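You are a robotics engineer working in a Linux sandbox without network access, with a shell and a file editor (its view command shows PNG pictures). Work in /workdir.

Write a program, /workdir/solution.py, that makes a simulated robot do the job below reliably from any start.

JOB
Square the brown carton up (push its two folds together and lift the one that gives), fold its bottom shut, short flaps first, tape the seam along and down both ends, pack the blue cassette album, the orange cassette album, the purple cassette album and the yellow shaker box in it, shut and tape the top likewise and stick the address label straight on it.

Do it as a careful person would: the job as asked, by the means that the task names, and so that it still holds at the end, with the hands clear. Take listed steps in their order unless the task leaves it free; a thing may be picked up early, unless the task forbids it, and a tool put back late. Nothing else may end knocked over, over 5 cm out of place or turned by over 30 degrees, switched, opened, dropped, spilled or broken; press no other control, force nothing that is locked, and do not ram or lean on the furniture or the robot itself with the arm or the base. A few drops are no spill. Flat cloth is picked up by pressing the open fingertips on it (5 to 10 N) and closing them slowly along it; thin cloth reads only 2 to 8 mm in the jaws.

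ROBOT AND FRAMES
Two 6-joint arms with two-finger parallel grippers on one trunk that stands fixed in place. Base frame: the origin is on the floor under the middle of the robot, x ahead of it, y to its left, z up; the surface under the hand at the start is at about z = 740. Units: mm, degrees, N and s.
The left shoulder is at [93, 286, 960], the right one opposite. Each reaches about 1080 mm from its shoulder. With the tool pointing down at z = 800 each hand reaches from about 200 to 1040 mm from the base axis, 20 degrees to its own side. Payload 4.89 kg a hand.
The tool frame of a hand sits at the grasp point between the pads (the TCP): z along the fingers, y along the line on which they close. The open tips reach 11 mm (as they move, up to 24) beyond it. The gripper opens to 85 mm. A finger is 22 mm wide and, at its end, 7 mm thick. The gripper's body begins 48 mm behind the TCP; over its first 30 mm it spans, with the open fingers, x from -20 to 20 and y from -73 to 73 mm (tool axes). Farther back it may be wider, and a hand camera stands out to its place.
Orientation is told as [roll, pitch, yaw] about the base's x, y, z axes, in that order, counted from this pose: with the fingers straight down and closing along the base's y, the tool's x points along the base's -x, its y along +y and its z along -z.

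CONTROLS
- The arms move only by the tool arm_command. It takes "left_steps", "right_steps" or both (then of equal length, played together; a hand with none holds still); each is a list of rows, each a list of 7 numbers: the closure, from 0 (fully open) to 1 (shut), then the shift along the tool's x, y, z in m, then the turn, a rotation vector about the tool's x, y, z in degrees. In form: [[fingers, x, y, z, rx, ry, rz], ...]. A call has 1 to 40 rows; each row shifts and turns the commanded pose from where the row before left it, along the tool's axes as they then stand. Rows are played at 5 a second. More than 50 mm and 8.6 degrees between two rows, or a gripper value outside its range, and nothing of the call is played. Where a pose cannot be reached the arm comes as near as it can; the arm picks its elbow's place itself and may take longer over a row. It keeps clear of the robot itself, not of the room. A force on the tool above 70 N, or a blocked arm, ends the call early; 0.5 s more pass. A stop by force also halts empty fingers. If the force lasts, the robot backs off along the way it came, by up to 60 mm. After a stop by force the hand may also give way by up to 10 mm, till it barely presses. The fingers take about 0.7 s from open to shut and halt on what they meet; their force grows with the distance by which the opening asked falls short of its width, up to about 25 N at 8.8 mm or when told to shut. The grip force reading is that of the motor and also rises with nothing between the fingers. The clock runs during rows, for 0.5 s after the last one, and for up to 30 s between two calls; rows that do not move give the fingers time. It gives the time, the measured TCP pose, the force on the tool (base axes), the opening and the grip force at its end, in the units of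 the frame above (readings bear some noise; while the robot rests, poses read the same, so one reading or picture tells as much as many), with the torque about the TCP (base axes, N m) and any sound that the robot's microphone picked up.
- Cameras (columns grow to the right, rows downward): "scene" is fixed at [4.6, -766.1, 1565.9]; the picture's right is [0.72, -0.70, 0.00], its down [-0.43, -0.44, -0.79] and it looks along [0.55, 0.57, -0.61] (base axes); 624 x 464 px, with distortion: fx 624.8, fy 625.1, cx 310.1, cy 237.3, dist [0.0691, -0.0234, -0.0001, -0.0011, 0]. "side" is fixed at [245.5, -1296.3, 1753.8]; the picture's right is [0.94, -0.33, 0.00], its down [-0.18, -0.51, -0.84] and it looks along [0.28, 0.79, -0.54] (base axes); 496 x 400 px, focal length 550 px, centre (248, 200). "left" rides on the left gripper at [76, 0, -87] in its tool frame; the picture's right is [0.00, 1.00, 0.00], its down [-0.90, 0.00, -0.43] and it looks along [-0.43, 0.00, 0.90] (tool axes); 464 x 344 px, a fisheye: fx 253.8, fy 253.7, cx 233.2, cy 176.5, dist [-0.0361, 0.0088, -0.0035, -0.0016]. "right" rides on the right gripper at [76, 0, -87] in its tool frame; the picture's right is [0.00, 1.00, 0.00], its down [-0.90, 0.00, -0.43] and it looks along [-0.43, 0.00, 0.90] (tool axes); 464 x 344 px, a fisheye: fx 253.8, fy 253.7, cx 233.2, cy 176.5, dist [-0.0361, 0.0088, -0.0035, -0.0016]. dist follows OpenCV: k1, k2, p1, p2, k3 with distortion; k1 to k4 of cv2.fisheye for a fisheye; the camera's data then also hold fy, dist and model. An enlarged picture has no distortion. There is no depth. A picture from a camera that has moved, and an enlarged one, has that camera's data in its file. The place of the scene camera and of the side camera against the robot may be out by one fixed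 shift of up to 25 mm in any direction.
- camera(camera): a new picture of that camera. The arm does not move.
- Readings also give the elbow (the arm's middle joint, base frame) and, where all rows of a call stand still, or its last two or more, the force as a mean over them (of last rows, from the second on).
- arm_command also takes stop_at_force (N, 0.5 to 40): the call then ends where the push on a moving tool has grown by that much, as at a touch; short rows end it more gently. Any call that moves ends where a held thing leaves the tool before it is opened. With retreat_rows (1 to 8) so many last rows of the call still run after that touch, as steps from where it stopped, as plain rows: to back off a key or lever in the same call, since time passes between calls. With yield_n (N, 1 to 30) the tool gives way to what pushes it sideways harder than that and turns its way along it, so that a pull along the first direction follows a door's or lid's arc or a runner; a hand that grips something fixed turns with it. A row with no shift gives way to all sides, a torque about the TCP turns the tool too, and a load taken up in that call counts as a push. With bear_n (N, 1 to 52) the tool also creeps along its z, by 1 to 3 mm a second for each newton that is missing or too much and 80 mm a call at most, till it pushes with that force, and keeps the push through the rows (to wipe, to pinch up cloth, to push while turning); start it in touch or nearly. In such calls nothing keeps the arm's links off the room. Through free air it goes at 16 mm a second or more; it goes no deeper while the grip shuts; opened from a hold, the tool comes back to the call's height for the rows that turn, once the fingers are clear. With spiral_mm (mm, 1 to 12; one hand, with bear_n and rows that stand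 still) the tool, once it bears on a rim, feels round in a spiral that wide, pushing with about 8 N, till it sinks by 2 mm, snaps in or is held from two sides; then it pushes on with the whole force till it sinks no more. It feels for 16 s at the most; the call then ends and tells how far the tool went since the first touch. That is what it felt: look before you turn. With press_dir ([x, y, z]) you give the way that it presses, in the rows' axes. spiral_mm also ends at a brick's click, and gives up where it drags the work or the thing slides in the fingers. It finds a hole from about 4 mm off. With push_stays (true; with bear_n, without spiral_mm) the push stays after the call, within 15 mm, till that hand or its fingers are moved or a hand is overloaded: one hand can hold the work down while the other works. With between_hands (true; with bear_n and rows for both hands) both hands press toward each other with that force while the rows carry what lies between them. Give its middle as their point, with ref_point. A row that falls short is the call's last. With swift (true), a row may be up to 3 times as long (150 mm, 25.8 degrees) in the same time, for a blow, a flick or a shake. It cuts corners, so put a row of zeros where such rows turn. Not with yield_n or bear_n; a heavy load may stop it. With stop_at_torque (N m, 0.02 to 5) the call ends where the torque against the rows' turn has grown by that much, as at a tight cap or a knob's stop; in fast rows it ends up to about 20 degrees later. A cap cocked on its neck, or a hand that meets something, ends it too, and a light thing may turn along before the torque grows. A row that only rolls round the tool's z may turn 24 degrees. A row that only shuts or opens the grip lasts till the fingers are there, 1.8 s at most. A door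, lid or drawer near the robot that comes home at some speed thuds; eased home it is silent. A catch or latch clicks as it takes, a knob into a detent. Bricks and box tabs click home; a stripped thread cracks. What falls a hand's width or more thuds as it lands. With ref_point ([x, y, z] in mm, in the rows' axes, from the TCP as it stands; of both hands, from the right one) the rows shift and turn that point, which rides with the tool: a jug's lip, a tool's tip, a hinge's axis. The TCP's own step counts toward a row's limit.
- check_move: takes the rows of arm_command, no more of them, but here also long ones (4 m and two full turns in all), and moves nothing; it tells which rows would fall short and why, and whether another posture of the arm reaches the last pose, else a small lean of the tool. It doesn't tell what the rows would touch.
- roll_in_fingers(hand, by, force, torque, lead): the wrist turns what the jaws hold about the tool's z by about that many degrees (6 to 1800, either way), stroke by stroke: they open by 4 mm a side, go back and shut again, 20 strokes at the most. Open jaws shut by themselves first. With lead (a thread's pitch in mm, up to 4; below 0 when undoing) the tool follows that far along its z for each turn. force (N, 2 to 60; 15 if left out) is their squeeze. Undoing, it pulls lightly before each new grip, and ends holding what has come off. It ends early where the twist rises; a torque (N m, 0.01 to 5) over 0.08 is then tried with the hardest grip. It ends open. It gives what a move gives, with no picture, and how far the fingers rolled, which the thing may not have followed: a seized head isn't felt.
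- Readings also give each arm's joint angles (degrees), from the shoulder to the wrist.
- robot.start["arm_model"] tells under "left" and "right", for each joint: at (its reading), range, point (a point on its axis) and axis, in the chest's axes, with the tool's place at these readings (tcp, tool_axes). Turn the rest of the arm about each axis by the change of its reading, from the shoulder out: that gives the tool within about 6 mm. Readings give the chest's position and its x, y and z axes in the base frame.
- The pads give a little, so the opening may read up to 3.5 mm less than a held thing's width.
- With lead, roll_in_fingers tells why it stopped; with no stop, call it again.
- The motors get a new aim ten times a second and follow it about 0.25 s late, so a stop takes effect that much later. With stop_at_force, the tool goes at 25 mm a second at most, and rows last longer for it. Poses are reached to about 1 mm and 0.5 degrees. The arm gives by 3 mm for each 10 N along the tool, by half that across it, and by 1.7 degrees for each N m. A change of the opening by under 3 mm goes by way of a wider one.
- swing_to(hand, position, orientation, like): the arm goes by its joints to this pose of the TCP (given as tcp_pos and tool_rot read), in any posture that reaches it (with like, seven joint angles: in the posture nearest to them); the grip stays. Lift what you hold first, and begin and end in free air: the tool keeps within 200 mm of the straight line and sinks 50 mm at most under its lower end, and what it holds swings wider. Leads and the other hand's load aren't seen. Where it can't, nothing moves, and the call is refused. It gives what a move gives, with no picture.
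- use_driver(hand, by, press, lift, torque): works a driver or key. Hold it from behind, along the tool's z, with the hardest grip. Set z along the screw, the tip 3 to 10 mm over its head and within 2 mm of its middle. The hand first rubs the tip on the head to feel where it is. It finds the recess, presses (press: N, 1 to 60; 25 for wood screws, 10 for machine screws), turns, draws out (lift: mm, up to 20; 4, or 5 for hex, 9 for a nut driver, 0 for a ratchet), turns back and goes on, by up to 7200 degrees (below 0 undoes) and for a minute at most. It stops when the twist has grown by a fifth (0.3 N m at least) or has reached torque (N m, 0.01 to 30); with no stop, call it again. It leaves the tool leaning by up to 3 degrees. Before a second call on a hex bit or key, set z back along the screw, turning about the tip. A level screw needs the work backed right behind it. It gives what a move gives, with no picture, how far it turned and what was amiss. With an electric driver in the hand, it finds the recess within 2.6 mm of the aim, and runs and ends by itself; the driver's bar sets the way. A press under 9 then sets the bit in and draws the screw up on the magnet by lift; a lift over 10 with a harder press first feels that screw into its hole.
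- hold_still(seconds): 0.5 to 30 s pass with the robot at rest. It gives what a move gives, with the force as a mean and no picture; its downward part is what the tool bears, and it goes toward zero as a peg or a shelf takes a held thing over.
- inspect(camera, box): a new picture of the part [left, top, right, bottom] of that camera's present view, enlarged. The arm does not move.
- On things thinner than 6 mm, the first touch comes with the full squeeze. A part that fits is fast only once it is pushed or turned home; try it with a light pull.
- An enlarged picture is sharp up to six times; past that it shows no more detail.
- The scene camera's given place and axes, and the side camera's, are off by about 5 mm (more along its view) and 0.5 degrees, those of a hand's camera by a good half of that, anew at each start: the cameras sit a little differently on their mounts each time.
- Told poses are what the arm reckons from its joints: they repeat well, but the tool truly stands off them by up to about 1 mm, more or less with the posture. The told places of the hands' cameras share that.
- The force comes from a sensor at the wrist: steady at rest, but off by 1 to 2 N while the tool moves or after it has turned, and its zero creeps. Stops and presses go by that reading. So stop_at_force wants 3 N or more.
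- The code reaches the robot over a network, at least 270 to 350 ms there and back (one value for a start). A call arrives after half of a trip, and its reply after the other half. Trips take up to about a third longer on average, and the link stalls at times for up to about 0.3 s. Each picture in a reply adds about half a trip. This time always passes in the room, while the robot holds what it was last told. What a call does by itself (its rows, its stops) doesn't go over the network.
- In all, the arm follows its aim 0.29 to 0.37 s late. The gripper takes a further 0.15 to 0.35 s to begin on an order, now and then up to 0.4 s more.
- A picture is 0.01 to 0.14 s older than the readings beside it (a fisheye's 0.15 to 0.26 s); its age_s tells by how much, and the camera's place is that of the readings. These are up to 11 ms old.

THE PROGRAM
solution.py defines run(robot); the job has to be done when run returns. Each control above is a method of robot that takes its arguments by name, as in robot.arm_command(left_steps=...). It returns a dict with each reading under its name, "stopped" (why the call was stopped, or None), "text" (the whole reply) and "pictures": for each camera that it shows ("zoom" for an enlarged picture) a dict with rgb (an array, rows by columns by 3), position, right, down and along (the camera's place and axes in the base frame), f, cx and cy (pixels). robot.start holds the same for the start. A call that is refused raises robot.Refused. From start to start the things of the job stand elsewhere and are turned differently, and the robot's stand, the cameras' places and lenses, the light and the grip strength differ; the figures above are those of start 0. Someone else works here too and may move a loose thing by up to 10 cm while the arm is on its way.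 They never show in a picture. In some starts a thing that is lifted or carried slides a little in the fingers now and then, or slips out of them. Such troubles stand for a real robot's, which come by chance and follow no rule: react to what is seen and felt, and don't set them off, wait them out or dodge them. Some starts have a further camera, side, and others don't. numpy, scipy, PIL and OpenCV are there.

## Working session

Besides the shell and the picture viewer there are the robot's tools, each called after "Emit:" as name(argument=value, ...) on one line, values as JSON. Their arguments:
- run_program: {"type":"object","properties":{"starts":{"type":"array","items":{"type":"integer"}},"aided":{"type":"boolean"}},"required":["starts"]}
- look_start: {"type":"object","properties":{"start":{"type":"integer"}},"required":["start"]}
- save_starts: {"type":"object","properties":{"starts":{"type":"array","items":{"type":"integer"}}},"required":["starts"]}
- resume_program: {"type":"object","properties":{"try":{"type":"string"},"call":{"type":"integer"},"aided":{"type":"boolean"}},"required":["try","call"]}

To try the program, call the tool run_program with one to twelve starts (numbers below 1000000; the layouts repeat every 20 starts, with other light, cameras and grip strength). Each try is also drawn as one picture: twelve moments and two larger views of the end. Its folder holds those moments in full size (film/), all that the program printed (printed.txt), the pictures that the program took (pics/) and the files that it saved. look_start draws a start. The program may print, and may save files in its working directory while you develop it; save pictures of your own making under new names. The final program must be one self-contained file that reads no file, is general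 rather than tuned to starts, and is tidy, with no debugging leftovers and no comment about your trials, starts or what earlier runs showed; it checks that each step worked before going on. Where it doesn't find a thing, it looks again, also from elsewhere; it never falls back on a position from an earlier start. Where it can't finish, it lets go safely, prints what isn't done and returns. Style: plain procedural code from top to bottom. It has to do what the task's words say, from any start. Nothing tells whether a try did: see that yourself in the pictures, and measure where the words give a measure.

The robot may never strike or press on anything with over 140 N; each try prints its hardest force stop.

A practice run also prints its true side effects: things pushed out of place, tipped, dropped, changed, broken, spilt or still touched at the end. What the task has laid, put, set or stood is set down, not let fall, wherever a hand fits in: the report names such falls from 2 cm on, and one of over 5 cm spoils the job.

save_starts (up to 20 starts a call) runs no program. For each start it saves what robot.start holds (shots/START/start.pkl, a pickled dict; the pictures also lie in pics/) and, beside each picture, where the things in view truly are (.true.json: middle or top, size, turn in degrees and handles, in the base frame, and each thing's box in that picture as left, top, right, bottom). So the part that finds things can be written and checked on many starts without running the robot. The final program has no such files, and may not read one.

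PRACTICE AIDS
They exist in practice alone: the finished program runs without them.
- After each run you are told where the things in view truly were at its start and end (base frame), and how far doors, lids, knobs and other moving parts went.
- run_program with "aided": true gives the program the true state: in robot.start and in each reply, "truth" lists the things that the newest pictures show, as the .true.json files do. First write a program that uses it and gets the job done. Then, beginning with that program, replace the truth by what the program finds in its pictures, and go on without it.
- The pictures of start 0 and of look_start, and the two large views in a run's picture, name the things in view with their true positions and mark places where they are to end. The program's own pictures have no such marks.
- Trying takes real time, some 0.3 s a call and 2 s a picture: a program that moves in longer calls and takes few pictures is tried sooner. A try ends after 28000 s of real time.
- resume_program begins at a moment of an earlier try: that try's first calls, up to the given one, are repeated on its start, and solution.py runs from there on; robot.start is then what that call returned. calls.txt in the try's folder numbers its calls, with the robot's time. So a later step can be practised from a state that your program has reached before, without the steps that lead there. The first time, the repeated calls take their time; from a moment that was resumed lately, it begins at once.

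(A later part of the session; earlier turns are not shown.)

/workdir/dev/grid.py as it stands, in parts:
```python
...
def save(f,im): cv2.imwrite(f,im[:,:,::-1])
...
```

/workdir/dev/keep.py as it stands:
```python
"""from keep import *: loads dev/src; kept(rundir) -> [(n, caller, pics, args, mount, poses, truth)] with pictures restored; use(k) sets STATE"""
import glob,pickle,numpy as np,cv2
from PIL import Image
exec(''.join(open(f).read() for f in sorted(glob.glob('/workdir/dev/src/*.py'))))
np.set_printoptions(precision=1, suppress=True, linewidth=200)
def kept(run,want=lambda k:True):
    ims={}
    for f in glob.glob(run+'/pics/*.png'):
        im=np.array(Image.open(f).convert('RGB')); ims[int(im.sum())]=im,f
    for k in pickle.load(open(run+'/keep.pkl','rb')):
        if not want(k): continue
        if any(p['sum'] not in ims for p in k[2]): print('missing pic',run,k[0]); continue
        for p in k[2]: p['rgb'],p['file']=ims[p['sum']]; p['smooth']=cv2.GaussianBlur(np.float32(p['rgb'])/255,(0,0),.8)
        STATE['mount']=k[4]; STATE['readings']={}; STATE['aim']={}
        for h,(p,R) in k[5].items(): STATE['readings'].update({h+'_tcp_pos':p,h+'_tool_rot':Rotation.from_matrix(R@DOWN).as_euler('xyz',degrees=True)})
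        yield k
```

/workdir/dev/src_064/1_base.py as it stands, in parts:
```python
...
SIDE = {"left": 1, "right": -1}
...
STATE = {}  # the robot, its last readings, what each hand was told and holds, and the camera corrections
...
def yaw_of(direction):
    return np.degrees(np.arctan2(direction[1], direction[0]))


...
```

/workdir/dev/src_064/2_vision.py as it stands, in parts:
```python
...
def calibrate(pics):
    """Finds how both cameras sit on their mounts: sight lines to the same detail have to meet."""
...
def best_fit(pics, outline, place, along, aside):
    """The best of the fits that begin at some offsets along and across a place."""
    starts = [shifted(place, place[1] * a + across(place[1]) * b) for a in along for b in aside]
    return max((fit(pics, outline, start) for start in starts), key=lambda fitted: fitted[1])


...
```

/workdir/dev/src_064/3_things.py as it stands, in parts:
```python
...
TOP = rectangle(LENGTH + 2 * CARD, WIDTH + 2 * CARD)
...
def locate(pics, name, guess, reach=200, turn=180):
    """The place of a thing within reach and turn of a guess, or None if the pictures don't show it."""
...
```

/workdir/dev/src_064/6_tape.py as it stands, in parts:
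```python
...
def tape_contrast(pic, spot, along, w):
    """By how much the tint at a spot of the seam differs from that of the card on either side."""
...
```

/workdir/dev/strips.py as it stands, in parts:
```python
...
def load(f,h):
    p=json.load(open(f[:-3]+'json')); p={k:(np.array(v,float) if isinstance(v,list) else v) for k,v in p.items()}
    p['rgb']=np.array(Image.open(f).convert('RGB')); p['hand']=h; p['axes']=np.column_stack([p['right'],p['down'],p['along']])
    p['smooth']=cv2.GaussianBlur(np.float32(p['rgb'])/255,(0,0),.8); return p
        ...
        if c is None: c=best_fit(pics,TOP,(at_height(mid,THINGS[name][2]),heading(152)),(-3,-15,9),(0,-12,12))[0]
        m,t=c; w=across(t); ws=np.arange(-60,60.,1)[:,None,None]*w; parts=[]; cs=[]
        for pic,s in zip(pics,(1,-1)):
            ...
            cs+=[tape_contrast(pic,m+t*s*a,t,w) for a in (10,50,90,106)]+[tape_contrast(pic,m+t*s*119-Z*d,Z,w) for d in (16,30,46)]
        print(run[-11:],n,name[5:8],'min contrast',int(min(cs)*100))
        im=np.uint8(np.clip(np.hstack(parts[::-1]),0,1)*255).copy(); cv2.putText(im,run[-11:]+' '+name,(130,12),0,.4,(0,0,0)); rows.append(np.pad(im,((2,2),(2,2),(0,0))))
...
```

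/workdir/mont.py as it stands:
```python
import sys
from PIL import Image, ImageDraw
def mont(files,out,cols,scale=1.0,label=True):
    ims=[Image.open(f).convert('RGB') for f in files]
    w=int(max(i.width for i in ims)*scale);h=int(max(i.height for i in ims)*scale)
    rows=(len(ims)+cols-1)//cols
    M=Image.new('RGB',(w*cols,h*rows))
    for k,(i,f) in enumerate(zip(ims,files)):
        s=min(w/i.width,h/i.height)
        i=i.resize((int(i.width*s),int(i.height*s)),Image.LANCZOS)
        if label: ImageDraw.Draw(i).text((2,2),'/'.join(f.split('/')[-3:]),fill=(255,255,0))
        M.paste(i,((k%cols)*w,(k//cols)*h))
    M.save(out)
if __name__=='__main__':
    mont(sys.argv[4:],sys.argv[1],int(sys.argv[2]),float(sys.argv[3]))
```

```bash
cd /workdir && for r in runs/065_*; do echo "$r: [$(cat $r/printed.txt)]"; done; sed -n '100,104p' runs/065_start83/calls.txt | cut -c1-250; python3 dev/strips.py runs/065_* | paste - -; cp /tmp/m.png /tmp/strips.png; ls runs/065_start83/pics | grep png | tr '\n' ' '; echo; ls runs/065_start91/pics | grep png | tr '\n' ' '
```

```text
runs/065_start82: []
runs/065_start83: []
runs/065_start84: []
runs/065_start85: []
runs/065_start86: []
runs/065_start87: []
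runs/065_start88: []
runs/065_start89: []
runs/065_start90: []
runs/065_start91: []
100 259.1 s hold_still
101 259.5 s camera
102 265.9 s arm_command
103 266.3 s camera
104 269.5 s arm_command
065_start82 160 bot min contrast 3	065_start82 342 top min contrast 11
065_start83 189 bot min contrast 12	065_start83 380 top min contrast 9
065_start84 172 bot min contrast 1	065_start84 356 top min contrast 7
065_start85 172 bot min contrast 8	065_start85 355 top min contrast 13
065_start86 186 bot min contrast 9	065_start86 372 top min contrast 11
065_start87 158 bot min contrast 0	065_start87 344 top min contrast 3
065_start88 185 bot min contrast 12	065_start88 367 top min contrast 12
065_start89 184 bot min contrast 12	065_start89 366 top min contrast 10
065_start90 175 bot min contrast 1	065_start90 358 top min contrast 10
065_start91 170 bot min contrast 11	065_start91 360 top min contrast 14
000_left.png 000_right.png 000_scene.png 000_side.png 003_left.png 004_right.png 008_left.png 009_right.png 013_left.png 014_right.png 018_left.png 019_right.png 023_left.png 024_right.png 028_left.png 029_right.png 045_left.png 046_right.png 060_left.png 061_right.png 076_left.png 077_right.png 094_left.png 108_left.png 125_right.png 129_right.png 131_right.png 138_right.png 145_right.png 158_right.png 168_right.png 182_right.png 189_left.png 190_right.png 194_left.png 207_left.png 210_left.png 214_left.png 228_left.png 229_left.png 232_left.png 236_left.png 250_left.png 251_left.png 254_left.png 258_left.png 271_left.png 272_left.png 275_left.png 278_left.png 283_left.png 286_left.png 289_left.png 303_left.png 304_left.png 309_left.png 323_right.png 326_right.png 328_right.png 335_right.png 341_right.png 353_right.png 362_right.png 373_right.png 380_left.png 381_right.png 385_left.png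 389_right.png 391_right.png 396_right.png 405_left.png 435_left.png 439_left.png 
000_left.png 000_right.png 000_scene.png 000_side.png 003_left.png 004_right.png 008_left.png 009_right.png 013_left.png 014_right.png 018_left.png 019_right.png 023_left.png 024_right.png 029_left.png 030_right.png 045_left.png 046_right.png 061_left.png 062_right.png 079_left.png 093_left.png 110_right.png 113_right.png 116_right.png 123_right.png 129_right.png 143_right.png 151_right.png 164_right.png 170_left.png 171_right.png 176_left.png 189_left.png 192_left.png 195_left.png 209_left.png 210_left.png 213_left.png 217_left.png 230_left.png 231_left.png 234_left.png 237_left.png 251_left.png 252_left.png 255_left.png 258_left.png 262_left.png 266_left.png 269_left.png 283_left.png 284_left.png 288_left.png 304_right.png 307_right.png 309_right.png 315_right.png 322_right.png 334_right.png 342_right.png 353_right.png 360_left.png 361_right.png 365_left.png 369_right.png 371_right.png 376_right.png 385_left.png 414_left.png 417_left.png 
```

View /workdir/runs/065_start91/film.png

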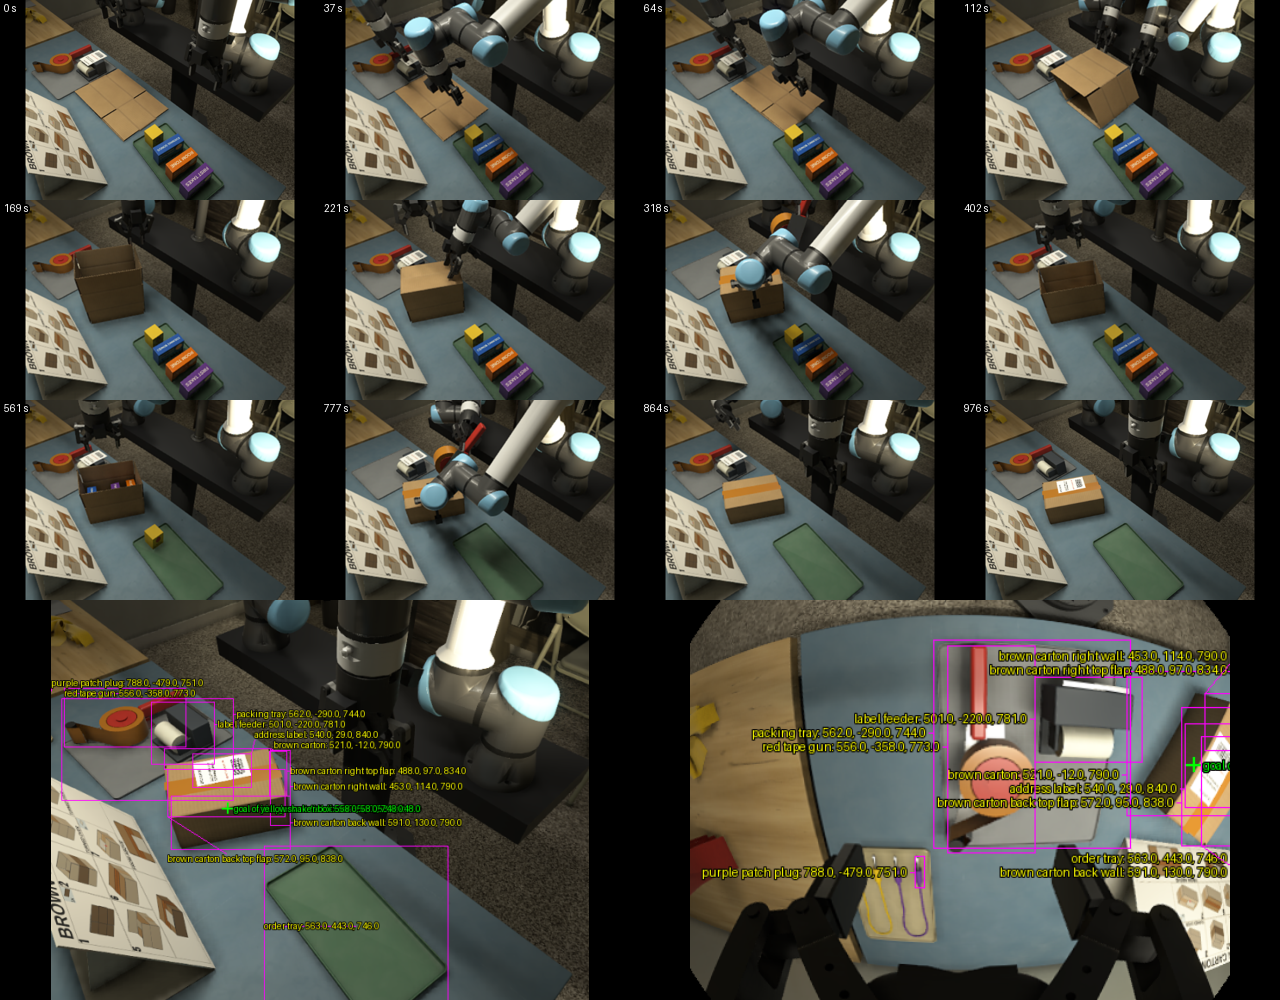

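View /tmp/strips.png

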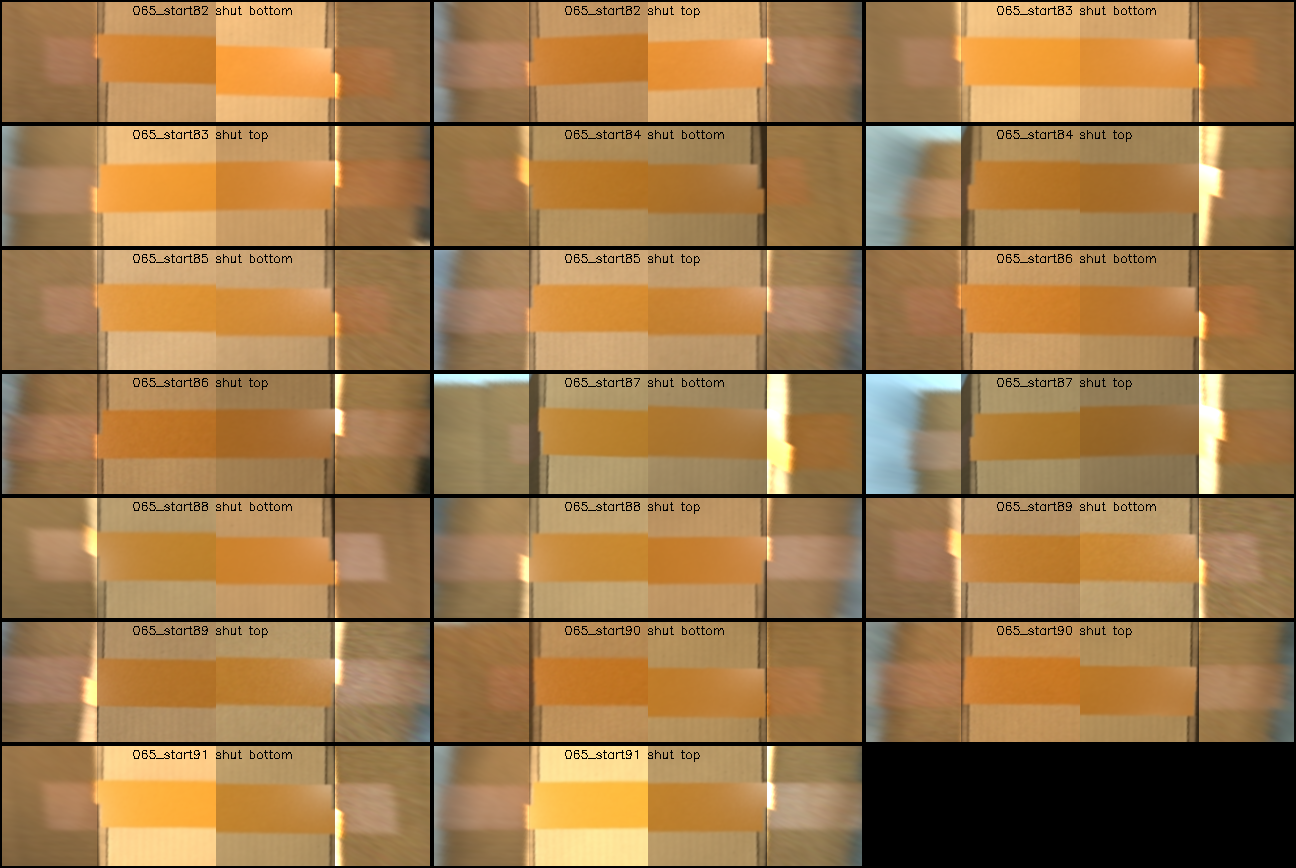

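```bash
cd /workdir && cat > dev/ends.py <<'EOF'
import sys,glob,os,numpy as np,cv2
from PIL import Image
tiles=[]
for run in sys.argv[1:]:
    fs=sorted(f for f in glob.glob(run+'/pics/*.png') if 'left' in f or 'right' in f)
    hs=''.join('L' if 'left' in os.path.basename(f) else 'R' for f in fs)
    import re
    m=max(re.finditer('L+',hs),key=lambda m:len(m[0]))
    print(run[-11:],' '.join('%s%d'%(x[0][0],len(x[0])) for x in re.finditer('L+|R+',hs[12:])))
    for f in (fs[m.end()-1],fs[-1]):
        im=np.array(Image.open(f).convert('RGB'))[20:230,72:392].copy(); cv2.putText(im,run[-7:],(4,14),0,.5,(255,255,255)); tiles.append(im)
while len(tiles)%4: tiles.append(tiles[0]*0)
Image.fromarray(np.vstack([np.hstack(tiles[i:i+4]) for i in range(0,len(tiles),4)])).save('/tmp/ends.png')
EOF
python3 dev/ends.py runs/065_*
```

```text
065_start82 L1 R1 L1 R1 L2 R8 L1 R1 L19 R8 L1 R1 L1 R3 L3
065_start83 L1 R1 L1 R1 L1 R1 L1 R1 L2 R8 L1 R1 L22 R8 L1 R1 L1 R3 L3
065_start84 L1 R1 L1 R1 L1 R1 L2 R8 L1 R1 L19 R8 L1 R1 L1 R3 L3
065_start85 L1 R1 L1 R1 L1 R1 L2 R8 L1 R1 L19 R8 L1 R1 L1 R2 L3
065_start86 L1 R1 L1 R1 L1 R1 L1 R1 L2 R8 L1 R1 L19 R8 L1 R1 L1 R3 L3
065_start87 L1 R1 L1 R1 L2 R8 L1 R1 L19 R8 L1 R1 L1 R3 L3
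065_start88 L1 R1 L1 R1 L1 R1 L1 R1 L2 R8 L1 R1 L19 R8 L1 R1 L1 R3 L3
065_start89 L1 R1 L1 R1 L1 R1 L1 R1 L2 R8 L1 R1 L19 R8 L1 R1 L1 R2 L3
065_start90 L1 R1 L1 R1 L1 R1 L2 R8 L1 R1 L19 R8 L1 R1 L1 R3 L3
065_start91 L1 R1 L1 R1 L1 R1 L2 R8 L1 R1 L22 R8 L1 R1 L1 R3 L3
```

View /tmp/ends.png

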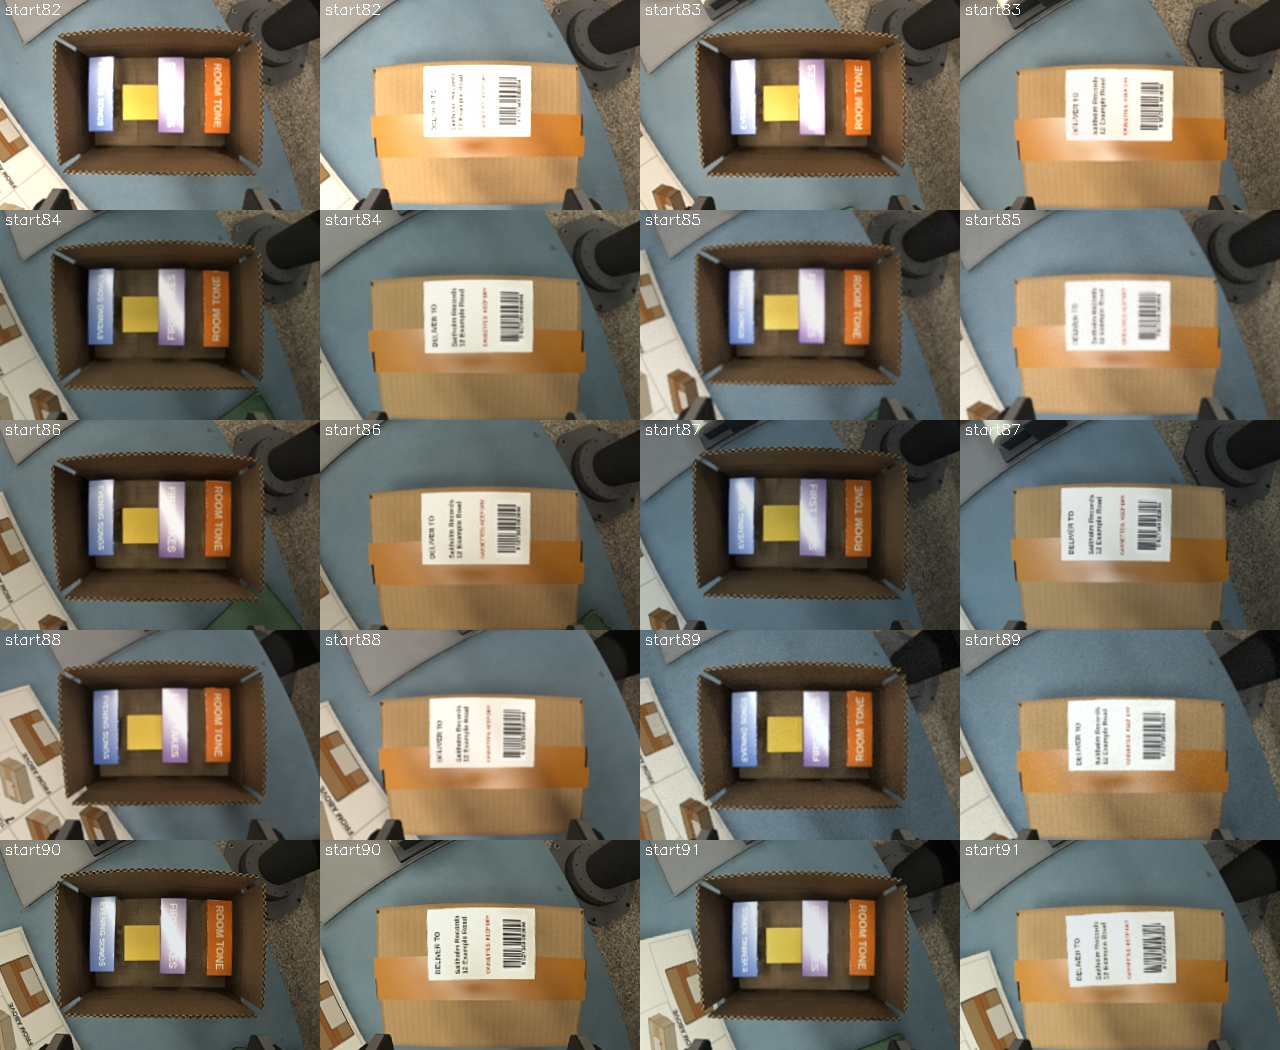

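```bash
cd /workdir && python3 mont.py /tmp/m.png 3 0.95 runs/065_start87/pics/{158_left,159_right}.png runs/065_start84/pics/172_left.png runs/065_start90/pics/176_right.png runs/065_start91/pics/{255,258,262}_left.png runs/065_start83/pics/{275,278}_left.png; python3 - <<'EOF'
import sys; sys.argv=['x']
src=open('/workdir/dev/strips.py').read().split('rows=[]')[0]; exec(src)
for run,ns in (('065_start91',(255,262,266)),('065_start83',(275,283,286))):
    for n in ns:
        p=load('/workdir/runs/%s/pics/%03d_left.png'%(run,n),'left'); g=p['position']+p['along']*(812-p['position'][2])/p['along'][2]
        r=locate([p],'yellow shaker',(g,X)); print(run,n,r and (r[0],round(yaw_of(r[1]))))
EOF
```

```text
065_start91 255 (array([559.8, 323.6, 812. ]), -3)
065_start91 262 (array([598.7, 414.9, 812. ]), -5)
065_start91 266 (array([598. , 413.3, 812. ]), -6)
065_start83 275 (array([733.1, 303.6, 812. ]), -1)
065_start83 283 (array([762.9, 368.2, 812. ]), -4)
065_start83 286 (array([763.4, 368. , 812. ]), -4)
```

View /tmp/m.png

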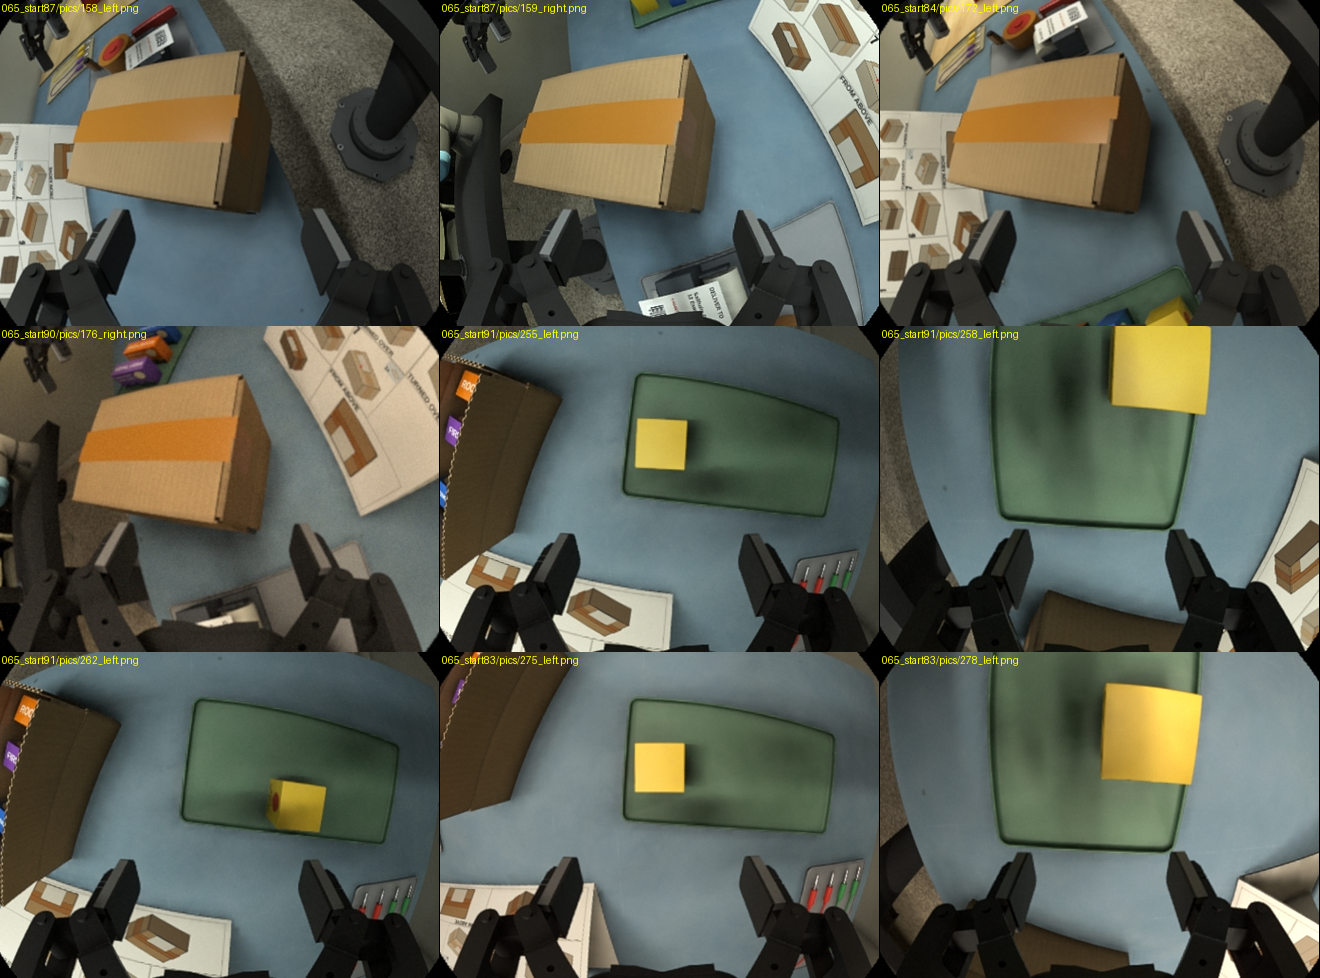

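```bash
cd /workdir && python3 - <<'EOF'
s=open('dev/strips.py').read()
s=s.replace("for run in sys.argv[1:]:\n","for run in sys.argv[1:]:\n    STATE['mount']={h:np.zeros(6) for h in SIDE}\n    calibrate([load(f,'left' if 'left' in f else 'right') for f in sorted(glob.glob(run+'/pics/*t.png'))[2:12]])\n")
s=s.replace("m,t=c; w=","m,t=best_fit(pics,TOP,c,(0,-6,6,-12,12),(0,-6,6))[0]; w=")
s=s.replace("parts=[]; cs=[]","parts=[]; cs=[]; ends=[]")
s=s.replace("        print(run[-11:],n,name[5:8],'min contrast',int(min(cs)*100))","""            prof=np.array([tape_contrast(pic,m+t*s*119-Z*d,Z,w) for d in range(16,90)]); ends.append(16+int(np.argmax(np.r_[prof<np.median(prof[:20])/2,True])))
        print(run[-7:],name[5:8],'c',int(min(cs)*100),'ends',ends)""")
open('dev/strips.py','w').write(s)
EOF
python3 dev/strips.py runs/065_* | paste - -
```

```text
start82 bot c 10 ends [58, 63]	start82 top c 11 ends [78, 90]
start83 bot c 11 ends [60, 61]	start83 top c 9 ends [90, 88]
start84 bot c 6 ends [48, 68]	start84 top c 8 ends [90, 86]
start85 bot c 10 ends [67, 55]	start85 top c 9 ends [67, 90]
start86 bot c 9 ends [67, 54]	start86 top c 10 ends [77, 87]
start87 bot c 11 ends [58, 59]	start87 top c 11 ends [90, 90]
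start88 bot c 13 ends [56, 58]	start88 top c 12 ends [67, 90]
start89 bot c 12 ends [61, 56]	start89 top c 13 ends [56, 90]
start90 bot c 9 ends [63, 64]	start90 top c 9 ends [82, 90]
start91 bot c 11 ends [68, 56]	start91 top c 8 ends [16, 71]
```

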